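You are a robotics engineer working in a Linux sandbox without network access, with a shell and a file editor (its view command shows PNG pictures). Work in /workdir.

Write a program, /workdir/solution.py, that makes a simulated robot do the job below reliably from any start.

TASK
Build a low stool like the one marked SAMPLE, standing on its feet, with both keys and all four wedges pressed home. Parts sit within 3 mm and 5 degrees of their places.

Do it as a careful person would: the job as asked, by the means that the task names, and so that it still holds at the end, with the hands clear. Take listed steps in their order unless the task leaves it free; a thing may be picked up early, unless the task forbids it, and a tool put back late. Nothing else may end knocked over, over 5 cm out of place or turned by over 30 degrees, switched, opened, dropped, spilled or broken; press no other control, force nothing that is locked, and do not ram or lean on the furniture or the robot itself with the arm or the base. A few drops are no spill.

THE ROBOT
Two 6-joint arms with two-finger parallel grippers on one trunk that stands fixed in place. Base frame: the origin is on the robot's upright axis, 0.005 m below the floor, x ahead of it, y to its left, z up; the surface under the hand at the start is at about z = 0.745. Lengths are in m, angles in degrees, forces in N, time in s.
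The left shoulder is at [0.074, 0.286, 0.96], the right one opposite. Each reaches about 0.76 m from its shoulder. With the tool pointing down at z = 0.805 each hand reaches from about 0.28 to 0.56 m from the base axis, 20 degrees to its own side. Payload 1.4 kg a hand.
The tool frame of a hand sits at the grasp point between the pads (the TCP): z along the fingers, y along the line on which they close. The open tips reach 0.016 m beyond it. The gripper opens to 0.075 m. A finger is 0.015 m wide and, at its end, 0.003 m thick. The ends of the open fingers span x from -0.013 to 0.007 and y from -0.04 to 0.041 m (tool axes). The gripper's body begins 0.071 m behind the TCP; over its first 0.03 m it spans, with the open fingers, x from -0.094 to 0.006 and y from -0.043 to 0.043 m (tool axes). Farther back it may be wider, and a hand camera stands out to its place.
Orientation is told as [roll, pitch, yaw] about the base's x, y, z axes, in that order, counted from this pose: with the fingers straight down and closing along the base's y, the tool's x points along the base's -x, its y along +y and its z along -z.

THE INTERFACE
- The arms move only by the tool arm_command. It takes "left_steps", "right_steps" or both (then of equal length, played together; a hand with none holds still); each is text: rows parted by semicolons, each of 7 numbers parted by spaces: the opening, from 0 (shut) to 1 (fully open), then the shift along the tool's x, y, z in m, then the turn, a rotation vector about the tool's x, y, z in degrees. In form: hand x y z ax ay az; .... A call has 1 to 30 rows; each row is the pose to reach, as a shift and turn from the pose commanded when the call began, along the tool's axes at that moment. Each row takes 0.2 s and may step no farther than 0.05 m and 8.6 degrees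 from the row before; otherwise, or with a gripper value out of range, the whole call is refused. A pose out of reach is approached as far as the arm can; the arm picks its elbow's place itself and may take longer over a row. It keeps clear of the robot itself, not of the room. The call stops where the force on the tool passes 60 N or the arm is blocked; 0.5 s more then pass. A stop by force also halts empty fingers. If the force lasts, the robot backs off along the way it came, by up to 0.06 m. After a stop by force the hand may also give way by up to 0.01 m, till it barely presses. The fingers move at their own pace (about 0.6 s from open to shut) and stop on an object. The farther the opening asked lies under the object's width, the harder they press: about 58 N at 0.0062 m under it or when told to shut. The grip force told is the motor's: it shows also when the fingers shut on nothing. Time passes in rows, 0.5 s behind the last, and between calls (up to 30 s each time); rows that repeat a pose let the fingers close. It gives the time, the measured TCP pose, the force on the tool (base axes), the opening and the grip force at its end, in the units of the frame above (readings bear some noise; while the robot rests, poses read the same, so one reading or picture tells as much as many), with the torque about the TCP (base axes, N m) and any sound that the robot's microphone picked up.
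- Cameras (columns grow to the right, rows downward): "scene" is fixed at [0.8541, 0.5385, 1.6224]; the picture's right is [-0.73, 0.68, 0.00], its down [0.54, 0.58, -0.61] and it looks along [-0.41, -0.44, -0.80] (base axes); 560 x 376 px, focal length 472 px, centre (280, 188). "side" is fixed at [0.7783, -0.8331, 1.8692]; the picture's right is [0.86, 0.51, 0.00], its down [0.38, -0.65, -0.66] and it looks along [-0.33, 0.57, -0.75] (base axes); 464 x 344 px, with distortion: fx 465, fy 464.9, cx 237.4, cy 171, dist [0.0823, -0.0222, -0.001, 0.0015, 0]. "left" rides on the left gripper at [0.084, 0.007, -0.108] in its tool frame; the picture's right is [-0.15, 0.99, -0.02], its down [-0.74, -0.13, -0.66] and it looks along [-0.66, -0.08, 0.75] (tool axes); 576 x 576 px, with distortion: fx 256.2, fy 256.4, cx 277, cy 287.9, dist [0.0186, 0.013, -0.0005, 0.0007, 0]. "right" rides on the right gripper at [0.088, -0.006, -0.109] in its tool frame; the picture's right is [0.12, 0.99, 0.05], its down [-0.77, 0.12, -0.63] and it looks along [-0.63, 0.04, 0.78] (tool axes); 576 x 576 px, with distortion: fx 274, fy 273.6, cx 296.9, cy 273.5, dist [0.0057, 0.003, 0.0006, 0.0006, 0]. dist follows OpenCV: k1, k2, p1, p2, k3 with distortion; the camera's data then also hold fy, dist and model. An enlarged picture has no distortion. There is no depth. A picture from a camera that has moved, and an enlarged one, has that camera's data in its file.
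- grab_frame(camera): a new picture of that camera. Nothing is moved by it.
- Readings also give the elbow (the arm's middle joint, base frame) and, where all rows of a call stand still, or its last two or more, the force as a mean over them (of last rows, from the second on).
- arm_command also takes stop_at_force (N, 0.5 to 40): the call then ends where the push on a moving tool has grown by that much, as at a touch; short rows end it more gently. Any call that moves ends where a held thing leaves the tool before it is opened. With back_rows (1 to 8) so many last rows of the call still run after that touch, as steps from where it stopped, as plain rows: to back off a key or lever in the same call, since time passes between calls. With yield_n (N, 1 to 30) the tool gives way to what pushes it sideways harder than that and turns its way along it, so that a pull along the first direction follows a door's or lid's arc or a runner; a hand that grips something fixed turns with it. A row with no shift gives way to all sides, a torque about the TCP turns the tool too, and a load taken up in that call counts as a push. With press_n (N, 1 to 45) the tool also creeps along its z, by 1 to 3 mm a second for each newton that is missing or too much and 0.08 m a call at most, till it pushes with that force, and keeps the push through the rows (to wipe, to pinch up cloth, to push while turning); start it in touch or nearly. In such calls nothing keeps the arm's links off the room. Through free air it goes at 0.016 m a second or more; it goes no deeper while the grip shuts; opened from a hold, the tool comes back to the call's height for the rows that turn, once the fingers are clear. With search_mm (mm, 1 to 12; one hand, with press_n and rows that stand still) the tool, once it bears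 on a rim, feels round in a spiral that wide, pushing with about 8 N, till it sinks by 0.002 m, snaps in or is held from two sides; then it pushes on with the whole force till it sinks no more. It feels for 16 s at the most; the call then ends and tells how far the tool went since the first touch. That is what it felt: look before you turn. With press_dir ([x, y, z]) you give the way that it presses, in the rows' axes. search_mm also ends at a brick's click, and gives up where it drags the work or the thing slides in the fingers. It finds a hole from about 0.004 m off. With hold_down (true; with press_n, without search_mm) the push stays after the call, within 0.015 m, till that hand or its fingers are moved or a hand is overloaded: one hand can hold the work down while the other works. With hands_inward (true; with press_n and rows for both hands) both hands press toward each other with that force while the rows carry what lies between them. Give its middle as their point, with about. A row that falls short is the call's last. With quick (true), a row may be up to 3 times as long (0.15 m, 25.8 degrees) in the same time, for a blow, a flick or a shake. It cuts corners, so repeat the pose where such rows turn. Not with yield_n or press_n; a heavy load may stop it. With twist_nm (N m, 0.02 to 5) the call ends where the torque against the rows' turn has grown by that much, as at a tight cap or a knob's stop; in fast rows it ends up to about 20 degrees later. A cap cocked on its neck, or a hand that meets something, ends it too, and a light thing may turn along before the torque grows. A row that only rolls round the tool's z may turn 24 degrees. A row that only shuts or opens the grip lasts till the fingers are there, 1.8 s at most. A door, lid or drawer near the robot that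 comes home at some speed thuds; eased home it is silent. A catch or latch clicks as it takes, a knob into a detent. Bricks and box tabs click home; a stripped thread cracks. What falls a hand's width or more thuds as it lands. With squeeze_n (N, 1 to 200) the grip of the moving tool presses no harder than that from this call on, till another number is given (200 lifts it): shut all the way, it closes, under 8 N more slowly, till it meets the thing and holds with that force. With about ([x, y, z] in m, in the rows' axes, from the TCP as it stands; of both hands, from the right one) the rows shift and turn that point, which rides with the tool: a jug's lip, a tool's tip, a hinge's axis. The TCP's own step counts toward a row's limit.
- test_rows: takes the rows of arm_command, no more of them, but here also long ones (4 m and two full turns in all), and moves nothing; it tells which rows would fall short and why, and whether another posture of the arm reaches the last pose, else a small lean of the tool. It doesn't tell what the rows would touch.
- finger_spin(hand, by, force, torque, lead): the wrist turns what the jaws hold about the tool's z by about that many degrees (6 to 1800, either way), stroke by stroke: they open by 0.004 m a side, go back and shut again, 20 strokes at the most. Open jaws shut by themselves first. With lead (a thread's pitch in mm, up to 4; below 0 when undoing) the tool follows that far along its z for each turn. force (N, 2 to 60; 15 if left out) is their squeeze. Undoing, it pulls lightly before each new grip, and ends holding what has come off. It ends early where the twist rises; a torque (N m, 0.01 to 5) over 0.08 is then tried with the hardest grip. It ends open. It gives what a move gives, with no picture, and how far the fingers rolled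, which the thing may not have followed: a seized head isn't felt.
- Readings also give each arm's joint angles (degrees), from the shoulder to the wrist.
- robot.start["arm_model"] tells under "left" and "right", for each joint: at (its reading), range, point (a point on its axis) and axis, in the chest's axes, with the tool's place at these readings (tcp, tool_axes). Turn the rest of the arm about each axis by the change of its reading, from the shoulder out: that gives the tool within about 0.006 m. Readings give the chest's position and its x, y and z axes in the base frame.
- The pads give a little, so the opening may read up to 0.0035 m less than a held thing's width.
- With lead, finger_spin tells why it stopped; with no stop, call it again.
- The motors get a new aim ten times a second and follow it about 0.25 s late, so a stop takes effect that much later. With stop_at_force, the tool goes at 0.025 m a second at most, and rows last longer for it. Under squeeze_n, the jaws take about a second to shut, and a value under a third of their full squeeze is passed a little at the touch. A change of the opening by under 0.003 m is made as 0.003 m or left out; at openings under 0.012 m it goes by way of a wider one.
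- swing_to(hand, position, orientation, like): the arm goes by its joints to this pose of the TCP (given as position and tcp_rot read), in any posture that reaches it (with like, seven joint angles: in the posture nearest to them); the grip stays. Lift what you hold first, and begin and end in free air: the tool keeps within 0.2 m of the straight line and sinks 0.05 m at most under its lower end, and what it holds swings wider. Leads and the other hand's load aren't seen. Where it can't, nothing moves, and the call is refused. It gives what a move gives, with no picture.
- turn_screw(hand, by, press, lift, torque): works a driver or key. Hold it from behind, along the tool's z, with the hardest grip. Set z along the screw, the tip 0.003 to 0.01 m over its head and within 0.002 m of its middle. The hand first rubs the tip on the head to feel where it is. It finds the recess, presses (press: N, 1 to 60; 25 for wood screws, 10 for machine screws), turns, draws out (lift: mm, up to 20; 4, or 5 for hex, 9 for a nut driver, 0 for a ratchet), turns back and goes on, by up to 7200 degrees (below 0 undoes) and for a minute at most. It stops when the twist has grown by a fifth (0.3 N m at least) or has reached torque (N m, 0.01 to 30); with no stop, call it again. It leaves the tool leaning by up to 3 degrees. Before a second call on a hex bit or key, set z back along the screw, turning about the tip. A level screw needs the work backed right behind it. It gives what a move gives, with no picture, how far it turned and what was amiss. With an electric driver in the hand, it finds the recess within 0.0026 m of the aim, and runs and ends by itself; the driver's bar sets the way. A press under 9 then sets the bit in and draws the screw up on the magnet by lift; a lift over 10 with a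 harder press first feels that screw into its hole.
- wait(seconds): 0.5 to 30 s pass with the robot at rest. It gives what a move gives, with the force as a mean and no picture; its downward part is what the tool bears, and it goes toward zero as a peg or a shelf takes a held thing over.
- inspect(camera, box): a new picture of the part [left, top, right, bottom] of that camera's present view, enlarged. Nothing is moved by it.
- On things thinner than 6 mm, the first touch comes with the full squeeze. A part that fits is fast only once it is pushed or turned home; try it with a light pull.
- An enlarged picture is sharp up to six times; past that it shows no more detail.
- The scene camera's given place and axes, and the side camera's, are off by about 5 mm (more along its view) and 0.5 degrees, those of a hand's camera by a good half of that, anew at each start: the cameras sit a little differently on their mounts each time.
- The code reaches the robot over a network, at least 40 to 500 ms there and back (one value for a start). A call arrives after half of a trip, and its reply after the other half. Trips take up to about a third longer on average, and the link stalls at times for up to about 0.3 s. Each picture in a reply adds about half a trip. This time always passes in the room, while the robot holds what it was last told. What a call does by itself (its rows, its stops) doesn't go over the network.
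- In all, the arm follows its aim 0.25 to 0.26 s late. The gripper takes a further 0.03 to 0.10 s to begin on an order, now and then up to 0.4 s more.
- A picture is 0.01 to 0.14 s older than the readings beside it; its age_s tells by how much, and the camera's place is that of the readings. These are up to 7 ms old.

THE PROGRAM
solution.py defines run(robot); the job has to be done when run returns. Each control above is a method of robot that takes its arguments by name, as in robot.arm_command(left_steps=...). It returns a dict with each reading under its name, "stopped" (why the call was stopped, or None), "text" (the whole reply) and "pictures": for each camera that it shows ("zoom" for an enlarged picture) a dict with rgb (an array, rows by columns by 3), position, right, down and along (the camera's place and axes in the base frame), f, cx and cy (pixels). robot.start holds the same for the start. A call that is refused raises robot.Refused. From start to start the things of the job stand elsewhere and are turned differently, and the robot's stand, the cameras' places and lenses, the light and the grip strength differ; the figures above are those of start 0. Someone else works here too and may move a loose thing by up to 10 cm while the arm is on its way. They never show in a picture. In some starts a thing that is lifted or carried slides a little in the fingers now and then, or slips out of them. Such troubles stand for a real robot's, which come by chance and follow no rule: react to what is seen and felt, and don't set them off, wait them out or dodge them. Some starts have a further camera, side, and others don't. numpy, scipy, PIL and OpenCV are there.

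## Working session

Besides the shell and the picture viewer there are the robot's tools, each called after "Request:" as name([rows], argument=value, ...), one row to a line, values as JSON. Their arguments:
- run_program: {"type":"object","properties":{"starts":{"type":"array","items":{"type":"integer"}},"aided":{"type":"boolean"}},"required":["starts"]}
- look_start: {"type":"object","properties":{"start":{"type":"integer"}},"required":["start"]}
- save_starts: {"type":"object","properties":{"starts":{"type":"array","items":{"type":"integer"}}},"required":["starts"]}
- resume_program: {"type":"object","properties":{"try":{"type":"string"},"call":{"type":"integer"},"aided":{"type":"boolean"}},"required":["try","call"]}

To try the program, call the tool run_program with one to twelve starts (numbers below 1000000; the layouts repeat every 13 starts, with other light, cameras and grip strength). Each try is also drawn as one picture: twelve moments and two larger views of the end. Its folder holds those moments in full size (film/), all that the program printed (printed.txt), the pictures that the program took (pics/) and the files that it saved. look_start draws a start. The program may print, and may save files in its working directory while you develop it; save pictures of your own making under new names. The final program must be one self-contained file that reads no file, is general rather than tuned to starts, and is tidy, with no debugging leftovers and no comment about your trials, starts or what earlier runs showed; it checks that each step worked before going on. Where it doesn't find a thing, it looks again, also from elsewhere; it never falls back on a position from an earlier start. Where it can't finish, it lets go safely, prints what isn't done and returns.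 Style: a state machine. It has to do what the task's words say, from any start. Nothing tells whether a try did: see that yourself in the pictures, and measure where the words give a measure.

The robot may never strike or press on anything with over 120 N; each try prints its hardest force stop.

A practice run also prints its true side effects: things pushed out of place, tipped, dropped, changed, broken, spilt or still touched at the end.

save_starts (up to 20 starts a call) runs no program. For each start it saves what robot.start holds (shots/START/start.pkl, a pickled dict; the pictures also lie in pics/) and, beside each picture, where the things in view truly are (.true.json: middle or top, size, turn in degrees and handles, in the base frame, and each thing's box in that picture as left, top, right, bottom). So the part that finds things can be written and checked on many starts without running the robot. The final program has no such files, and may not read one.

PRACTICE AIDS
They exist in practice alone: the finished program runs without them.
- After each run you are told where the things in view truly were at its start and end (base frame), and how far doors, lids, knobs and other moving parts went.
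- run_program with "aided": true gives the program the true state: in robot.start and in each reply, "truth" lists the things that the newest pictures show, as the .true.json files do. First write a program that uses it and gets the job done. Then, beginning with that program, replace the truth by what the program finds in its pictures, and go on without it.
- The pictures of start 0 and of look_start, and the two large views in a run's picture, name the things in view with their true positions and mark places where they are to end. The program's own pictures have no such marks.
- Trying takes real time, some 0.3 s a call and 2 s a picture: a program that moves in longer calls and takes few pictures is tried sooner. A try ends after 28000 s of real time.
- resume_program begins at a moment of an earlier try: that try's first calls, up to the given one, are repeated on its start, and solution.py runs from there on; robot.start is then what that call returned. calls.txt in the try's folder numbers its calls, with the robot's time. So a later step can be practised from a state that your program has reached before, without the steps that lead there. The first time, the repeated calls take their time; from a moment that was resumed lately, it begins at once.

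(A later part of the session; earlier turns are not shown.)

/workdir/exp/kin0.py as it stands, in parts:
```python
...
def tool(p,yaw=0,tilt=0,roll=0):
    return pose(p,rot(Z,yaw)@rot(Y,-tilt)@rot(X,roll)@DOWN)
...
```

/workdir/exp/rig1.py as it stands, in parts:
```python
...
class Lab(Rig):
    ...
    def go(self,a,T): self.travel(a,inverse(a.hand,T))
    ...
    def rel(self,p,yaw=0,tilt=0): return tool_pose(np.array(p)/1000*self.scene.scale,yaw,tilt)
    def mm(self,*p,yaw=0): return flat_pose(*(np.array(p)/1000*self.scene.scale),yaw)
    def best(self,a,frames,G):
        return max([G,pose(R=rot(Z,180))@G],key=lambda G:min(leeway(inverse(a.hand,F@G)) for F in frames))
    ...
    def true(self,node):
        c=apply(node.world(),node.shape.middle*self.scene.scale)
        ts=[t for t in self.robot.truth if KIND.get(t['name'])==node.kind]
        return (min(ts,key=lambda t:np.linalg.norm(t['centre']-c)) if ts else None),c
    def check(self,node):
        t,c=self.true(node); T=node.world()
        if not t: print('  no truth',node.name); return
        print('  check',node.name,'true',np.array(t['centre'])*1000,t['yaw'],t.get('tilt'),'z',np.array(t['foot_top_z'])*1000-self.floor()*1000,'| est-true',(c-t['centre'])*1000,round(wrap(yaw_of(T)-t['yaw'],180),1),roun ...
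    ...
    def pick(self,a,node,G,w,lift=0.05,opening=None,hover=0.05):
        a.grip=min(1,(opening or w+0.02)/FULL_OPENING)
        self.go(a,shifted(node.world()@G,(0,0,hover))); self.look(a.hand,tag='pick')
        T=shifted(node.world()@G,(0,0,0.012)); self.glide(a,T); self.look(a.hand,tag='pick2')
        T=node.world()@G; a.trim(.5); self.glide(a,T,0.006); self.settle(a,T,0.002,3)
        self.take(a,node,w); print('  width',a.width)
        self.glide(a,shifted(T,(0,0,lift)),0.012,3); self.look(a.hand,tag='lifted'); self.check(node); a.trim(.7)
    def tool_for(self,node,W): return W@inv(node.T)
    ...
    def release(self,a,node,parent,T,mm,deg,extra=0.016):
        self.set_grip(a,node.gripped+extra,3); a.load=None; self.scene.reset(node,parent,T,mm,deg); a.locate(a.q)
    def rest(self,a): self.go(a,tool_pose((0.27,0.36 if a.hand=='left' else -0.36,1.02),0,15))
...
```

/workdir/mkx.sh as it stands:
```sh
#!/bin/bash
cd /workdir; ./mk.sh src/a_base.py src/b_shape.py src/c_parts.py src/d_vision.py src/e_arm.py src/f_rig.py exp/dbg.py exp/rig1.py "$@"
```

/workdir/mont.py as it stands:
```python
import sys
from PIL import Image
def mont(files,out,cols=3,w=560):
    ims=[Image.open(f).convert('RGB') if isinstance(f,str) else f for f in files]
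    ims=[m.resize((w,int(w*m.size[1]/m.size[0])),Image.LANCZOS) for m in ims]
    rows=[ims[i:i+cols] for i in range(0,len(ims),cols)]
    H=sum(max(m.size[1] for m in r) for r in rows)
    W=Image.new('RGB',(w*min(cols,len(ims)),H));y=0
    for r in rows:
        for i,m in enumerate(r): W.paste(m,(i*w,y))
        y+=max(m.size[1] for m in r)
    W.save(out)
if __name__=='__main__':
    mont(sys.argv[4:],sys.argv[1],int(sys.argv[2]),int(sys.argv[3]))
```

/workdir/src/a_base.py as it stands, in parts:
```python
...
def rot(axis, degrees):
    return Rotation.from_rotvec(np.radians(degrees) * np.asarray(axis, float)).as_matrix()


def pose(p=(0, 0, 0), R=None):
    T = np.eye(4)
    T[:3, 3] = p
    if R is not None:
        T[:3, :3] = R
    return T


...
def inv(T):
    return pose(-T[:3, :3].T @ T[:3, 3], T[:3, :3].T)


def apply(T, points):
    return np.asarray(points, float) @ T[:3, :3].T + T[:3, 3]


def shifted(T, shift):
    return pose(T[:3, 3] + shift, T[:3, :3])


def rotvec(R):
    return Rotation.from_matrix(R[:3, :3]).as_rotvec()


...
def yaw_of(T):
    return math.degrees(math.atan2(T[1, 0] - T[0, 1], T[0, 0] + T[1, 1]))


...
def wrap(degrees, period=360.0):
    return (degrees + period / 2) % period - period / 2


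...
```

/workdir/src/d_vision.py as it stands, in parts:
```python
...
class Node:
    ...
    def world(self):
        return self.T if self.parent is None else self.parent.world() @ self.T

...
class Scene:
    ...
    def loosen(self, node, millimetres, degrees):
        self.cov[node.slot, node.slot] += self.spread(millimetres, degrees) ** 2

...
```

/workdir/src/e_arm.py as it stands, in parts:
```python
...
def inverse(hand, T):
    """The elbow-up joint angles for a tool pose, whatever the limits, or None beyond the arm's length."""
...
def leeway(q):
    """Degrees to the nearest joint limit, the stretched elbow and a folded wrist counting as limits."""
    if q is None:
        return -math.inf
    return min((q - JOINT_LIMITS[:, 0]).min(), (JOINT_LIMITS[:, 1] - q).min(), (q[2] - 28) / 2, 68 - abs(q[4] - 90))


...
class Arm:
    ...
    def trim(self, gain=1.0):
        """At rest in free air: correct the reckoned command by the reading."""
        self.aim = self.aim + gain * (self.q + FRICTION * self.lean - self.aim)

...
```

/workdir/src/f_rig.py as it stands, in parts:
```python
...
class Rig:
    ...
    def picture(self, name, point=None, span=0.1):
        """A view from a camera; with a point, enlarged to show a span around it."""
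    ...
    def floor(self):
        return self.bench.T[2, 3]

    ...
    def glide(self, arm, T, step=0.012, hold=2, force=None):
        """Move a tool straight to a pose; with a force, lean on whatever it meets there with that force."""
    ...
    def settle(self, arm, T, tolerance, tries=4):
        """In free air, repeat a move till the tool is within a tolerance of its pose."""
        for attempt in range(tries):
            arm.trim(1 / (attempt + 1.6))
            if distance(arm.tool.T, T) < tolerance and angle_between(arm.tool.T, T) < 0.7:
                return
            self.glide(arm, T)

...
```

Request:
run_program(starts=[0,11], aided=true)

```text
start 0: the program ran to its end; ended at 134 s after 106 calls; force stops 0; side effects: st key0 is still touched; picture: runs/015_start0/film.png
truly, at the start (base frame, m): stool stretcher middle [0.498, -0.254, 0.767], turned 179.0 degrees; stool end middle [0.473, -0.36, 0.822], turned -96.0 degrees; stool foot middle [0.365, 0.092, 0.757], turned -157.0 degrees; seat board middle [0.44, -0.082, 0.754], turned 40.0 degrees; tusk key middle [0.341, -0.376, 0.78], turned -96.0 degrees; stool end middle [0.465, -0.439, 0.822], turned -96.0 degrees; stool foot middle [0.546, 0.133, 0.757], turned 173.0 degrees; seat board middle [0.358, 0.399, 0.754], turned 81.0 degrees; tusk key middle [0.334, -0.435, 0.78], turned -96.0 degrees; tenon wedge middle [0.291, -0.324, 0.771], turned -96.0 degrees; tenon wedge middle [0.286, -0.371, 0.771], turned -96.0 degrees; tenon wedge middle [0.281, -0.418, 0.771], turned -96.0 degrees; tenon wedge middle [0.276, -0.466, 0.771], turned -96.0 degrees
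truly, at the end (base frame, m): stool stretcher middle [0.497, -0.253, 0.779], turned 179.0 degrees; stool end middle [0.473, -0.36, 0.822], turned -96.0 degrees; stool foot middle [0.365, 0.092, 0.757], turned -157.0 degrees; seat board middle [0.44, -0.082, 0.754], turned 40.0 degrees; tusk key middle [0.389, -0.251, 0.838], turned -2.0 degrees; stool end middle [0.465, -0.439, 0.822], turned -96.0 degrees; stool foot middle [0.546, 0.133, 0.757], turned 173.0 degrees; seat board middle [0.358, 0.399, 0.754], turned 81.0 degrees; tusk key middle [0.334, -0.435, 0.78], turned -96.0 degrees; tenon wedge middle [0.291, -0.324, 0.771], turned -96.0 degrees; tenon wedge middle [0.286, -0.371, 0.771], turned -96.0 degrees; tenon wedge middle [0.281, -0.418, 0.771], turned -96.0 degrees; tenon wedge middle [0.276, -0.466, 0.771], turned -96.0 degrees
look 0  
look 1  
look 2 pick 
look 3 pick2 
  width 0.0088
look 4 lifted 
  check key0 true [ 339. -377.  854.] -95.0 1 z [ 76.89 140.89] | est-true [-0.16 -0.19 -1.5 ] 0.1 2.3
0 hover [-0.27  0.01  3.49  0.23 -0.19 -0.03] [ 1.01 -0.02  0.84]
   down [-5.12 -0.56 -3.38  0.01  0.84  0.06] [-1.11  0.27  6.43]
1 hover [-0.1   0.1   3.06 -0.02  0.27 -0.18] [-3.18 -0.57  0.54]
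   down [-3.37  0.12 -3.    0.01  0.67 -0.28] [0.06 0.34 6.06]
2 hover [ 0.18 -0.21  4.18 -0.03 -0.06  0.1 ] [ 1.03 -0.22  0.08]
   down [-0.06 -0.74 -3.66 -0.1  -0.03 -0.18] [-0.74 -0.4   3.87]
3 hover [-0.2   0.17  3.64  0.24  0.25  0.44] [-1.53 -0.78  0.16]
   down [-0.77  0.29 -4.01  0.06  0.01  0.08] [ 1.41 -0.46  3.53]
4 hover [ 1.03 -0.32  2.72 -0.17 -0.1   0.15] [-1.25  0.17 -1.68]
   down [ 0.82 -0.91 -4.38 -0.26  0.15  0.26] [-2.32 -0.1   2.94]
5 hover [ 1.53  0.04  2.98 -0.19 -0.17 -0.06] [ 3.41  0.28 -1.31]
   down [ 0.57 -0.07 -3.98 -0.12  0.33 -0.13] [0.45 0.48 3.16]
6 hover [-0.88  0.08  3.53  0.09  0.35 -0.28] [-2.08 -0.43 -0.29]
   down [-0.07 -1.19 -3.91  0.06  0.14 -0.1 ] [0.28 0.28 3.24]
7 hover [ 0.36  0.19  3.29  0.11  0.11 -0.14] [-1.87 -0.36 -1.12]
   down [-0.41 -0.87 -3.87  0.14  0.08  0.43] [-1.33 -0.23  3.11]
8 hover [-0.67  0.34  2.44  0.08  0.33 -0.05] [-4.25 -0.97 -0.18]
   down [-1.26  0.04 -3.4  -0.01  0.27 -0.09] [-0.02 -0.62  1.11]
9 hover [-1.1   0.62  2.56  0.38  0.35  0.08] [ 2.27  0.14 -1.96]
   down [-2.07  0.49 -3.99  0.21  0.1  -0.12] [-1.27 -0.46  4.56]
160.89384841918945

start 11: the program ran to its end; ended at 117 s after 102 calls; force stops 0; side effects: st key0 is still touched; picture: runs/015_start11/film.png
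truly, at the start (base frame, m): stool stretcher middle [0.477, -0.21, 0.766], turned 86.0 degrees; stool end middle [0.511, -0.432, 0.82], turned -99.0 degrees; stool foot middle [0.599, -0.16, 0.757], turned -30.0 degrees; seat board middle [0.527, 0.081, 0.754], turned -23.0 degrees; tusk key middle [0.377, -0.44, 0.78], turned -99.0 degrees; stool end middle [0.499, -0.508, 0.82], turned -99.0 degrees; stool foot middle [0.63, 0.293, 0.757], turned -147.0 degrees; seat board middle [0.537, 0.191, 0.754], turned -14.0 degrees; tusk key middle [0.368, -0.498, 0.78], turned -99.0 degrees; tenon wedge middle [0.331, -0.387, 0.77], turned -99.0 degrees; tenon wedge middle [0.324, -0.433, 0.77], turned -99.0 degrees; tenon wedge middle [0.317, -0.479, 0.77], turned -99.0 degrees; tenon wedge middle [0.31, -0.525, 0.77], turned -99.0 degrees
truly, at the end (base frame, m): stool stretcher middle [0.471, -0.215, 0.779], turned 90.0 degrees; stool end middle [0.511, -0.432, 0.82], turned -99.0 degrees; stool foot middle [0.599, -0.16, 0.757], turned -30.0 degrees; seat board middle [0.527, 0.081, 0.754], turned -23.0 degrees; tusk key middle [0.471, -0.319, 0.837], turned -91.0 degrees; stool end middle [0.499, -0.508, 0.82], turned -99.0 degrees; stool foot middle [0.63, 0.293, 0.757], turned -147.0 degrees; seat board middle [0.537, 0.191, 0.754], turned -14.0 degrees; tusk key middle [0.368, -0.498, 0.78], turned -99.0 degrees; tenon wedge middle [0.331, -0.387, 0.77], turned -99.0 degrees; tenon wedge middle [0.324, -0.433, 0.77], turned -99.0 degrees; tenon wedge middle [0.317, -0.479, 0.77], turned -99.0 degrees; tenon wedge middle [0.31, -0.525, 0.77], turned -99.0 degrees; sample stool middle [0.879, -0.135, 0.829], turned -125.0 degrees
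look 0  
look 1  
look 2 pick end0:0.69/47 endrack:0.69/18
look 3 pick2 end1:0.67/12
  width 0.0154
look 4 lifted 
  check key0 true [ 374. -446.  852.] -99.0 4 z [ 76.05 139.05] | est-true [0.26 0.32 0.04] -0.4 3.6
0 hover [ 0.24 -0.47  2.99 -0.08  0.1  -0.28] [ 3.6  -0.24 -0.93]
   down [ 3.67 -0.34 -3.73 -0.06 -0.86 -0.06] [-2.   -0.4   5.03]
1 hover [-0.36 -0.73  2.38 -0.08  0.25 -0.13] [-3.36 -0.23  0.77]
   down [ 1.79 -0.36 -2.77 -0.05 -0.4  -0.49] [-1.17 -0.47  5.03]
2 hover [ 0.37 -0.55  2.23 -0.01 -0.2  -0.18] [-0.15 -0.28  0.44]
   down [ 3.81 -0.07 -3.93 -0.08 -0.72  0.14] [-2.9  -0.52  5.72]
3 hover [-0.02  0.79  2.59  0.14 -0.04  0.18] [-0.74 -0.1   1.32]
   down [ 0.53  0.18 -4.03 -0.08  0.04  0.01] [-0.49  0.07  3.16]
4 hover [ 0.95 -0.63  3.37  0.16 -0.45 -0.3 ] [-3.81 -0.32  0.02]
   down [ 0.86 -0.31 -3.97 -0.26 -0.06 -0.15] [-2.78  0.71  2.06]
5 hover [ 0.88  0.63  3.39 -0.06 -0.31 -0.14] [ 1.74 -0.1   0.92]
   down [ 1.25  1.05 -4.38  0.2  -0.29  0.04] [-0.55  0.44  3.09]
6 hover [-0.18  0.06  2.27  0.05  0.1  -0.22] [-3.06  0.32  0.09]
   down [ 1.38  0.72 -3.88  0.26 -0.17 -0.15] [-0.26  0.36  1.44]
7 hover [ 0.48 -0.11  2.83  0.13  0.01 -0.11] [ 4.49 -0.23 -1.09]
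   down [-0.52 -0.34 -4.43 -0.21  0.05  0.03] [-3.6   0.12  1.98]
8 hover [ 0.27 -0.94  2.81 -0.2  -0.16 -0.11] [-2.39  0.45 -1.07]
   down [ 0.18  0.96 -3.74 -0.01 -0.14  0.2 ] [-0.88  0.2   1.69]
9 hover [-0.44  1.39  4.26  0.15  0.2  -0.24] [-1.23  0.4  -2.1 ]
   down [ 0.6   1.02 -3.28  0.15 -0.46 -0.15] [-0.38 -0.26  1.56]
135.34599447250366
```

```bash
cd /workdir && python3 mont.py m.png 1 1152 runs/015_start0/look006.png runs/015_start0/look007.png
```

```text
(no output)
```

View /workdir/m.png

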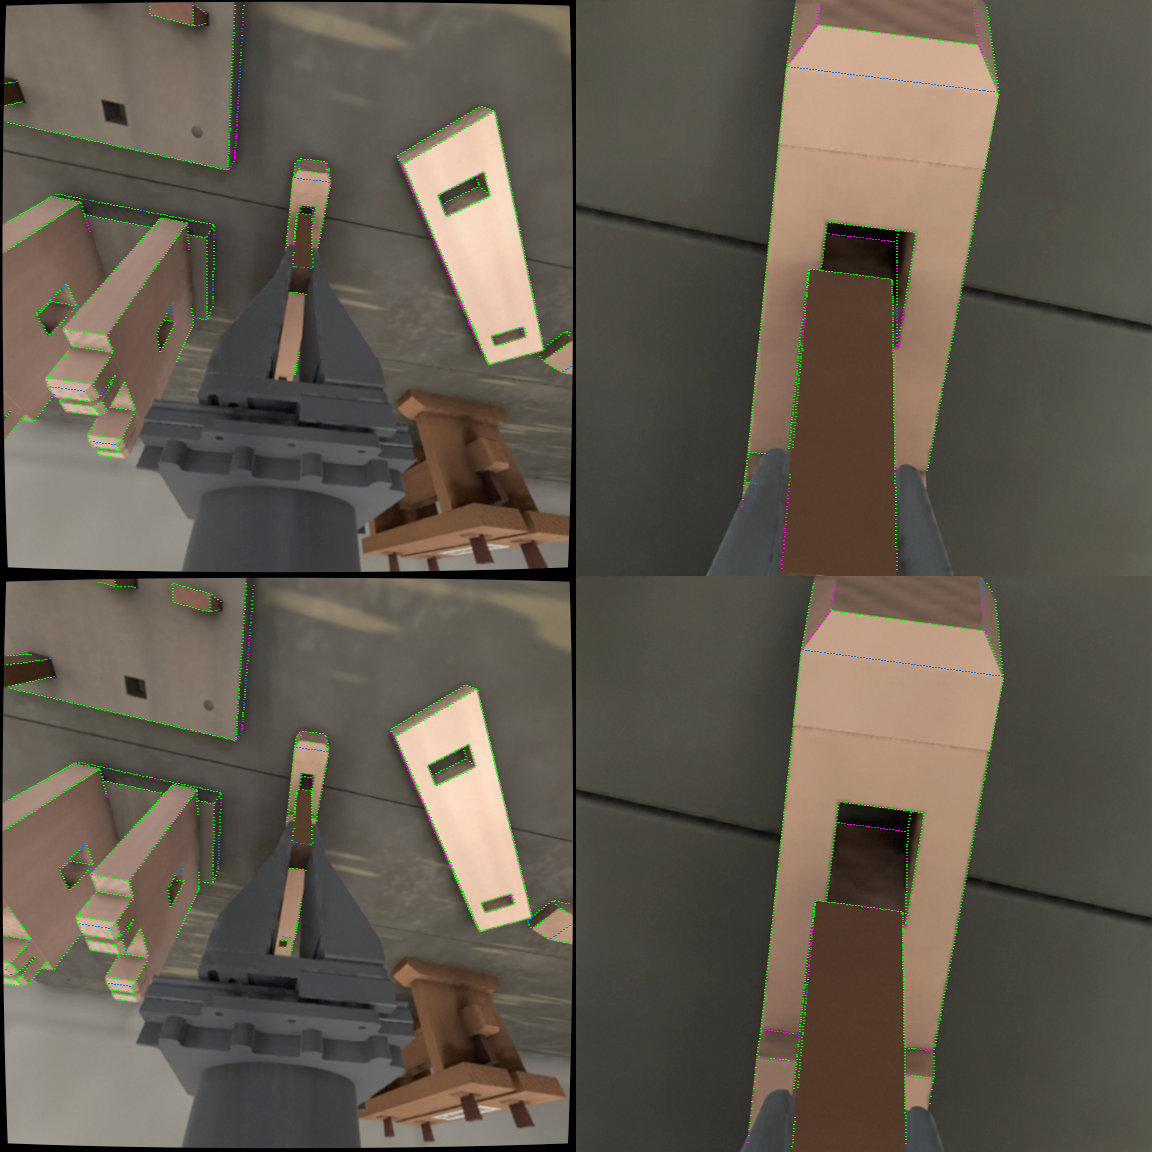

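```bash
cd /workdir && python3 -c "
from mont import *
fs=[Image.open(f'runs/015_start0/look{i:03d}.png').crop((576,0,1152,576)) for i in range(7,25)]
mont(fs,'m.png',6,250)"; ls runs/015_start0/film | head -20
```

```text
00_0s.png
01_6s.png
02_19s.png
03_33s.png
04_46s.png
05_57s.png
06_76s.png
07_87s.png
08_99s.png
09_112s.png
10_125s.png
11_134s.png
```

View /workdir/m.png

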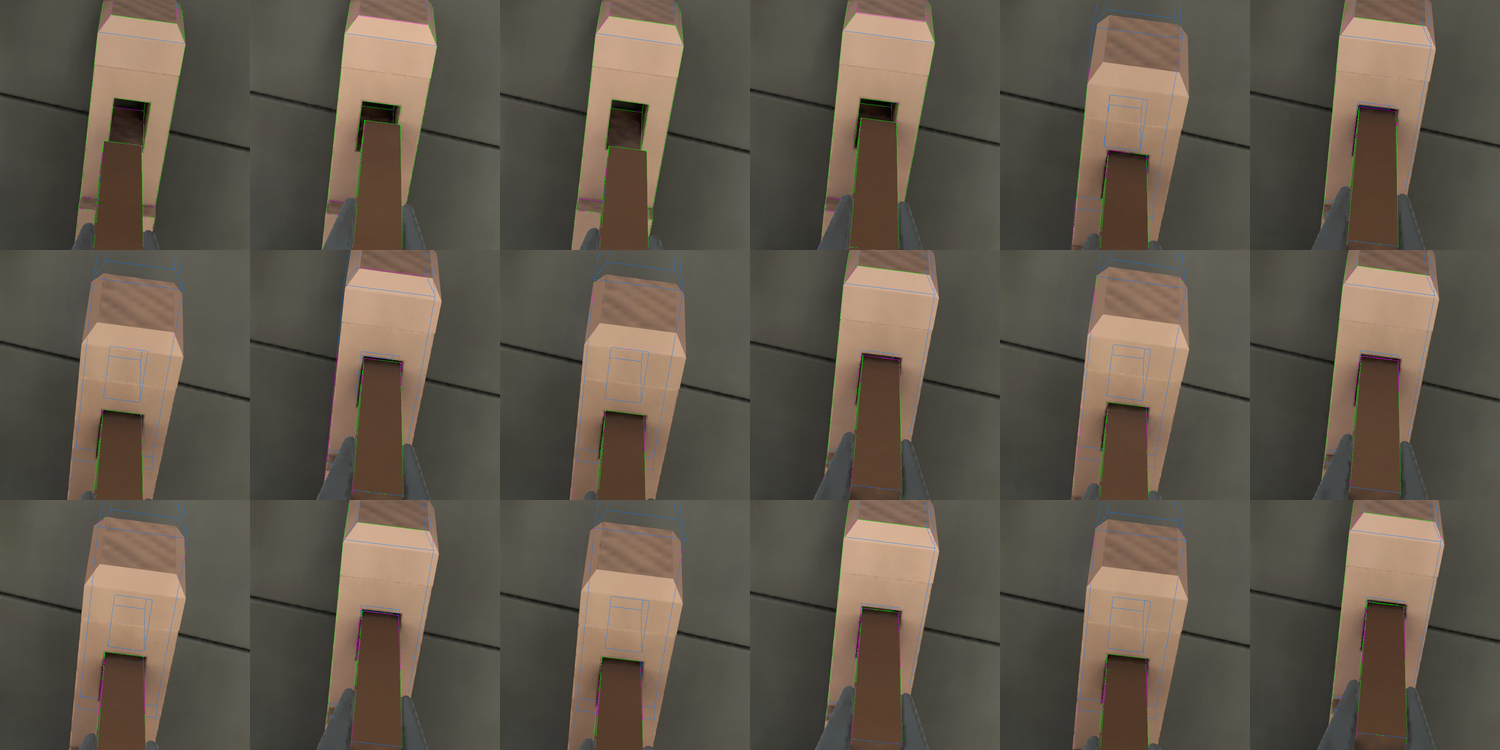

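```bash
cd /workdir && cat > exp/e11.py <<'EOF'
def run(robot):
    g=Lab(robot); L,R=g.arms['left'],g.arms['right']; P=g.parts
    g.rest(R); g.rest(L); g.look('left','scene'); g.look('right')
    st=P['stretcher'][0]; k=P['key'][0]
    radial=abs(wrap(yaw_of(st.world()),180))<45
    G=g.best(R,[k.world()],g.rel((0,0,64),0,0) if radial else g.rel((0,0,64),90,20))
    g.pick(R,k,G,0.01 if radial else 0.0165,0.07)
    C=[g.mm(x,0,37,yaw=y) for x in (112,-112) for y in (0,180)]
    F=max(C,key=lambda F:leeway(inverse('right',g.tool_for(k,st.world()@F))))
    print('F',F[:3,3],yaw_of(F))
    def goal(dz,dy=0,roll=0): return g.tool_for(k,st.world()@F@pose((0,dy/1000,dz/1000),rot(X,roll)))
    def state():
        T=inv(st.world()@F)@k.world(); return np.r_[T[:3,3]*1000,np.degrees(rotvec(T))]
    g.go(R,goal(15))
    def look(tilt=0):
        g.scene.loosen(st,(1,1,0),(0,0,1)); g.scene.loosen(k,0.3,0.7); g.scene.cov[R.wander,R.wander]+=np.radians(0.15)**2
        return g.look('right',('right',apply(st.world()@F,(0,0,0)),0.07),quiet=True)
    look()
    for dy in (3.5,2.5,2,1.5,1,0.5,0,0,0):
        g.glide(R,goal(3,dy),0.006); look(); g.settle(R,goal(2,dy),0.0008); print(dy,'hover',state(),R.force)
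        g.glide(R,goal(-1,dy),0.001,force=-5*Z); s0=state(); look(); print('   down',s0,state(),R.force)
        g.glide(R,goal(12),0.004); R.trim(); g.picture('right'); t,c=g.true(st); print('   lifted',t['foot_top_z'][1]-g.floor(),t['tilt'])
        if t['foot_top_z'][1]-g.floor()>0.047: break
    g.glide(R,goal(0),0.004); R.trim()
    for f in (0,3,6,9,12,15,18,22,26,30):
        for i in range(2):
            g.glide(R,goal(state()[2]-0.3),0.001,3,force=-f*Z)
        s0=state(); look(); print(f,s0,state(),R.force); g.check(k)
        if state()[2]<-26: break
    g.glide(R,goal(state()[2]+3),0.004,3)
    g.release(R,k,g.bench,inv(g.bench.T)@k.world(),2,3); g.glide(R,shifted(R.tool.T,(0,0,0.05))); g.look('right',('right',apply(st.world()@F,(0,0,0)),0.07)); g.check(k)
EOF
./mkx.sh exp/e11.py
```

```text
(no output)
```

Request:
run_program(starts=[0,11], aided=true)

```text
start 0: the program ran to its end; ended at 151 s after 132 calls; force stops 0; side effects: none; picture: runs/016_start0/film.png
truly, at the start (base frame, m): stool stretcher middle [0.498, -0.254, 0.767], turned 179.0 degrees; stool end middle [0.473, -0.36, 0.822], turned -96.0 degrees; stool foot middle [0.365, 0.092, 0.757], turned -157.0 degrees; seat board middle [0.44, -0.082, 0.754], turned 40.0 degrees; tusk key middle [0.341, -0.376, 0.78], turned -96.0 degrees; stool end middle [0.465, -0.439, 0.822], turned -96.0 degrees; stool foot middle [0.546, 0.133, 0.757], turned 173.0 degrees; seat board middle [0.358, 0.399, 0.754], turned 81.0 degrees; tusk key middle [0.334, -0.435, 0.78], turned -96.0 degrees; tenon wedge middle [0.291, -0.324, 0.771], turned -96.0 degrees; tenon wedge middle [0.286, -0.371, 0.771], turned -96.0 degrees; tenon wedge middle [0.281, -0.418, 0.771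], turned -96.0 degrees; tenon wedge middle [0.276, -0.466, 0.771], turned -96.0 degrees
truly, at the end (base frame, m): stool stretcher middle [0.501, -0.254, 0.767], turned 179.0 degrees; stool end middle [0.473, -0.36, 0.822], turned -96.0 degrees; stool foot middle [0.365, 0.092, 0.757], turned -157.0 degrees; seat board middle [0.44, -0.082, 0.754], turned 40.0 degrees; tusk key middle [0.39, -0.251, 0.787], turned 0.0 degrees; stool end middle [0.465, -0.439, 0.822], turned -96.0 degrees; stool foot middle [0.546, 0.133, 0.757], turned 173.0 degrees; seat board middle [0.358, 0.399, 0.754], turned 81.0 degrees; tusk key middle [0.334, -0.435, 0.78], turned -96.0 degrees; tenon wedge middle [0.291, -0.324, 0.771], turned -96.0 degrees; tenon wedge middle [0.286, -0.371, 0.771], turned -96.0 degrees; tenon wedge middle [0.281, -0.418, 0.771], turned -96.0 degrees; tenon wedge middle [0.276, -0.466, 0.771], turned -96.0 degrees
.23] [-3.63 -0.92  0.17]
   down [-0.83  1.07 -1.47 -0.07  0.22 -0.47] [-0.08  1.39 -1.3  -0.07  0.16 -0.55] [-2.53 -0.18  6.06]
   lifted 0.04299842933919895 0
1 hover [-0.19  0.49  2.15 -0.05 -0.   -0.23] [-0.1  -0.59  1.41]
   down [-1.94  0.86 -2.28 -0.11  0.39 -0.29] [ 0.69  0.83 -2.22 -0.04  0.47 -0.35] [-1.31 -0.61  5.17]
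   lifted 0.042979215582842234 0
0.5 hover [ 1.03  0.11  1.65 -0.07 -0.16  0.09] [ 0.47 -0.07 -0.91]
   down [-0.16  0.23 -2.15 -0.05 -0.16 -0.07] [ 2.47  0.98 -2.02 -0.11 -0.24 -0.38] [ 1.17 -0.74  5.03]
   lifted 0.04297154195172859 0
0 hover [ 0.38 -0.25  2.49 -0.04 -0.2   0.  ] [-0.83  0.1   0.58]
   down [ 0.05 -1.23 -1.92 -0.12  0.1  -0.03] [-0.16  0.01 -2.17  0.12  0.17  0.29] [-0.26  0.3   3.27]
   lifted 0.05896224851209897 4
0 [-0.27  0.07  0.26 -0.14  0.15  0.29] [-0.78 -0.06 -0.31 -0.45  0.14 -0.08] [ 0.64  0.48 -0.81]
  check key0 true [ 386. -253.  814.] -1.0 0 z [36.96 99.96] | est-true [ 0.92  0.73 -1.06] 0.3 0.5
3 [ 0.39  0.75 -0.15 -0.05  0.1   0.04] [-0.94 -0.05  0.15 -0.09  0.02 -0.02] [-2.31 -0.55 -0.4 ]
  check key0 true [ 387. -252.  814.] -1.0 0 z [ 36.96 100.96] | est-true [ 0.82  0.24 -0.59] 0.1 0.1
6 [ 1.95  0.55 -2.72  0.02 -0.1   0.23] [-0.49 -0.03 -2.39 -0.08 -0.04  0.54] [-0.7   0.13  0.11]
  check key0 true [ 390. -252.  812.] 0.0 0 z [34.97 97.97] | est-true [ 0.45  0.49 -1.13] -0.4 0.1
9 [-1.82 -0.43 -6.83 -0.11  0.14 -0.11] [ 0.62  0.09 -6.74 -0.12  0.23 -0.27] [3.31 0.19 2.99]
  check key0 true [ 388. -252.  807.] -1.0 0 z [30.96 93.96] | est-true [ 0.68  0.76 -0.48] -0.2 0.3
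12 [-1.05  0.03 -9.29  0.06  0.48  0.24] [ 1.43  0.11 -8.87  0.23  0.51 -0.01] [-4.06 -0.28  4.42]
  check key0 true [ 387. -252.  805.] 0.0 0 z [27.97 91.97] | est-true [ 0.16  0.59 -0.62] -0.7 0.6
15 [  1.78   0.13 -15.13  -0.2   -0.1    0.15] [  3.56   0.09 -14.92  -0.39  -0.02  -0.3 ] [ 0.02 -0.6   6.73]
  check key0 true [ 387. -251.  799.] 0.0 1 z [21.96 85.96] | est-true [ 0.23 -0.14 -0.66] -0.7 0.4
18 [  4.31  -0.33 -22.37  -0.22  -0.63   0.32] [  3.6    0.15 -21.97  -0.15  -0.43   0.31] [1.   0.43 6.33]
  check key0 true [ 387. -252.  792.] 0.0 1 z [14.96 77.96] | est-true [ 0.04  0.79 -0.72] -0.1 0.4
22 [  4.12   0.68 -30.64  -0.05  -0.7   -0.  ] [  3.83   0.26 -29.91  -0.12  -0.69  -0.18] [ 0.56 -0.35  7.72]
  check key0 true [ 387. -251.  784.] 0.0 1 z [ 6.96 69.96] | est-true [ 0.12 -0.11 -0.66] -0.6 0.7
look 28  
  check key0 true [ 390. -251.  787.] 0.0 1 z [10.98 73.98] | est-true [-0.02 -0.15  1.28] 0.4 1.1

start 11: the program ran to its end; ended at 91 s after 78 calls; force stops 0; side effects: none; picture: runs/016_start11/film.png
truly, at the start (base frame, m): stool stretcher middle [0.477, -0.21, 0.766], turned 86.0 degrees; stool end middle [0.511, -0.432, 0.82], turned -99.0 degrees; stool foot middle [0.599, -0.16, 0.757], turned -30.0 degrees; seat board middle [0.527, 0.081, 0.754], turned -23.0 degrees; tusk key middle [0.377, -0.44, 0.78], turned -99.0 degrees; stool end middle [0.499, -0.508, 0.82], turned -99.0 degrees; stool foot middle [0.63, 0.293, 0.757], turned -147.0 degrees; seat board middle [0.537, 0.191, 0.754], turned -14.0 degrees; tusk key middle [0.368, -0.498, 0.78], turned -99.0 degrees; tenon wedge middle [0.331, -0.387, 0.77], turned -99.0 degrees; tenon wedge middle [0.324, -0.433, 0.77], turned -99.0 degrees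; tenon wedge middle [0.317, -0.479, 0.77], turned -99.0 degrees; tenon wedge middle [0.31, -0.525, 0.77], turned -99.0 degrees
truly, at the end (base frame, m): stool stretcher middle [0.483, -0.212, 0.766], turned 80.0 degrees; stool end middle [0.511, -0.432, 0.82], turned -99.0 degrees; stool foot middle [0.599, -0.16, 0.757], turned -30.0 degrees; seat board middle [0.527, 0.081, 0.754], turned -23.0 degrees; tusk key middle [0.464, -0.317, 0.783], turned -98.0 degrees; stool end middle [0.499, -0.508, 0.82], turned -99.0 degrees; stool foot middle [0.63, 0.293, 0.757], turned -147.0 degrees; seat board middle [0.537, 0.191, 0.754], turned -14.0 degrees; tusk key middle [0.368, -0.498, 0.78], turned -99.0 degrees; tenon wedge middle [0.331, -0.387, 0.77], turned -99.0 degrees; tenon wedge middle [0.324, -0.433, 0.77], turned -99.0 degrees; tenon wedge middle [0.317, -0.479, 0.77], turned -99.0 degrees; tenon wedge middle [0.31, -0.525, 0.77], turned -99.0 degrees
look 0  
look 1  
look 2 pick 
look 3 pick2 end1:0.68/11 endrack:0.61/15
  width 0.0154
look 4 lifted 
  check key0 true [ 374. -445.  851.] -99.0 2 z [ 75.03 137.03] | est-true [ 1.24  0.11 -0.67] -0.3 1.3
F [-0.11  0.    0.04] 180.0
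3.5 hover [-1.15  3.55  1.8  -0.03  0.06  0.3 ] [ 3.89 -0.57 -0.74]
   down [ 0.74  1.3  -2.38 -0.44 -0.52 -0.21] [-0.03  2.75 -1.43 -0.37 -0.56  2.47] [-2.06 -0.09  4.1 ]
   lifted 0.043059477403214474 0
2.5 hover [ 0.63  2.78  1.71  0.15 -0.09 -0.14] [-0.07  0.35  1.53]
   down [ 3.1   0.38 -3.38 -0.31 -0.75  0.02] [ 1.31  2.58 -2.2  -0.26 -0.76  3.9 ] [-2.68 -1.08  5.14]
   lifted 0.04306126175888991 0
2 hover [-0.21  2.1   1.75  0.05  0.06  0.4 ] [ 3.27 -0.26 -1.03]
   down [ 0.1  -0.11 -3.02 -0.54 -0.01 -0.12] [ 0.19 -0.23 -2.39 -0.54  0.05 -0.49] [-4.14  0.32  1.33]
   lifted 0.059060046180060555 4
0 [-1.4  -0.47  1.05  0.14  0.27 -0.28] [-0.53 -2.46  1.54  0.66  0.25 -0.94] [-2.37 -0.25 -0.12]
  check key0 true [ 469. -318.  813.] -94.0 0 z [37.06 99.06] | est-true [0.1  0.27 0.2 ] -0.3 0.7
3 [ 0.08 -3.24 -2.34 -0.4   0.08 -0.11] [ 0.11 -0.57 -1.4  -0.36 -0.06  1.04] [-3.83  0.04 -0.18]
  check key0 true [ 469. -318.  810.] -92.0 1 z [34.06 96.06] | est-true [ 0.39 -0.25  0.26] -0.9 0.4
6 [-0.59 -1.92 -6.37 -0.25  0.03 -0.07] [ 0.03 -0.23 -5.48 -0.38  0.09  0.12] [-2.66 -0.59  2.61]
  check key0 true [ 468. -318.  806.] -94.0 0 z [30.06 92.06] | est-true [ 0.3  -0.01  0.18] -0.4 0.4
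9 [ -0.07  -1.22 -12.16  -0.28   0.04   0.06] [ -0.26  -0.4  -11.29  -0.39   0.06   0.61] [-2.17 -0.32  3.27]
  check key0 true [ 468. -318.  800.] -94.0 0 z [24.06 86.06] | est-true [-0.37  0.4   0.38] -0.5 0.4
12 [ -0.4   -4.16 -20.58  -0.72   0.04  -0.46] [ -0.9   -0.42 -19.59  -0.73  -0.1    3.81] [-2.7   0.13  4.24]
  check key0 true [ 465. -317.  792.] -94.0 0 z [16.05 78.05] | est-true [-0.55 -0.15  0.08] -1.0 0.7
15 [  0.5   -5.28 -31.27  -0.91  -0.11  -0.47] [  1.65  -4.35 -30.33  -0.81  -0.1   -0.43] [-2.04  0.02  4.59]
  check key0 true [ 460. -319.  781.] -99.0 1 z [ 5.05 67.05] | est-true [ 0.22 -0.1   0.34] -0.2 0.8
look 18  
  check key0 true [ 464. -317.  783.] -98.0 0 z [ 7.06 69.06] | est-true [ 0.38 -0.04  1.16] -0.5 0.5
```

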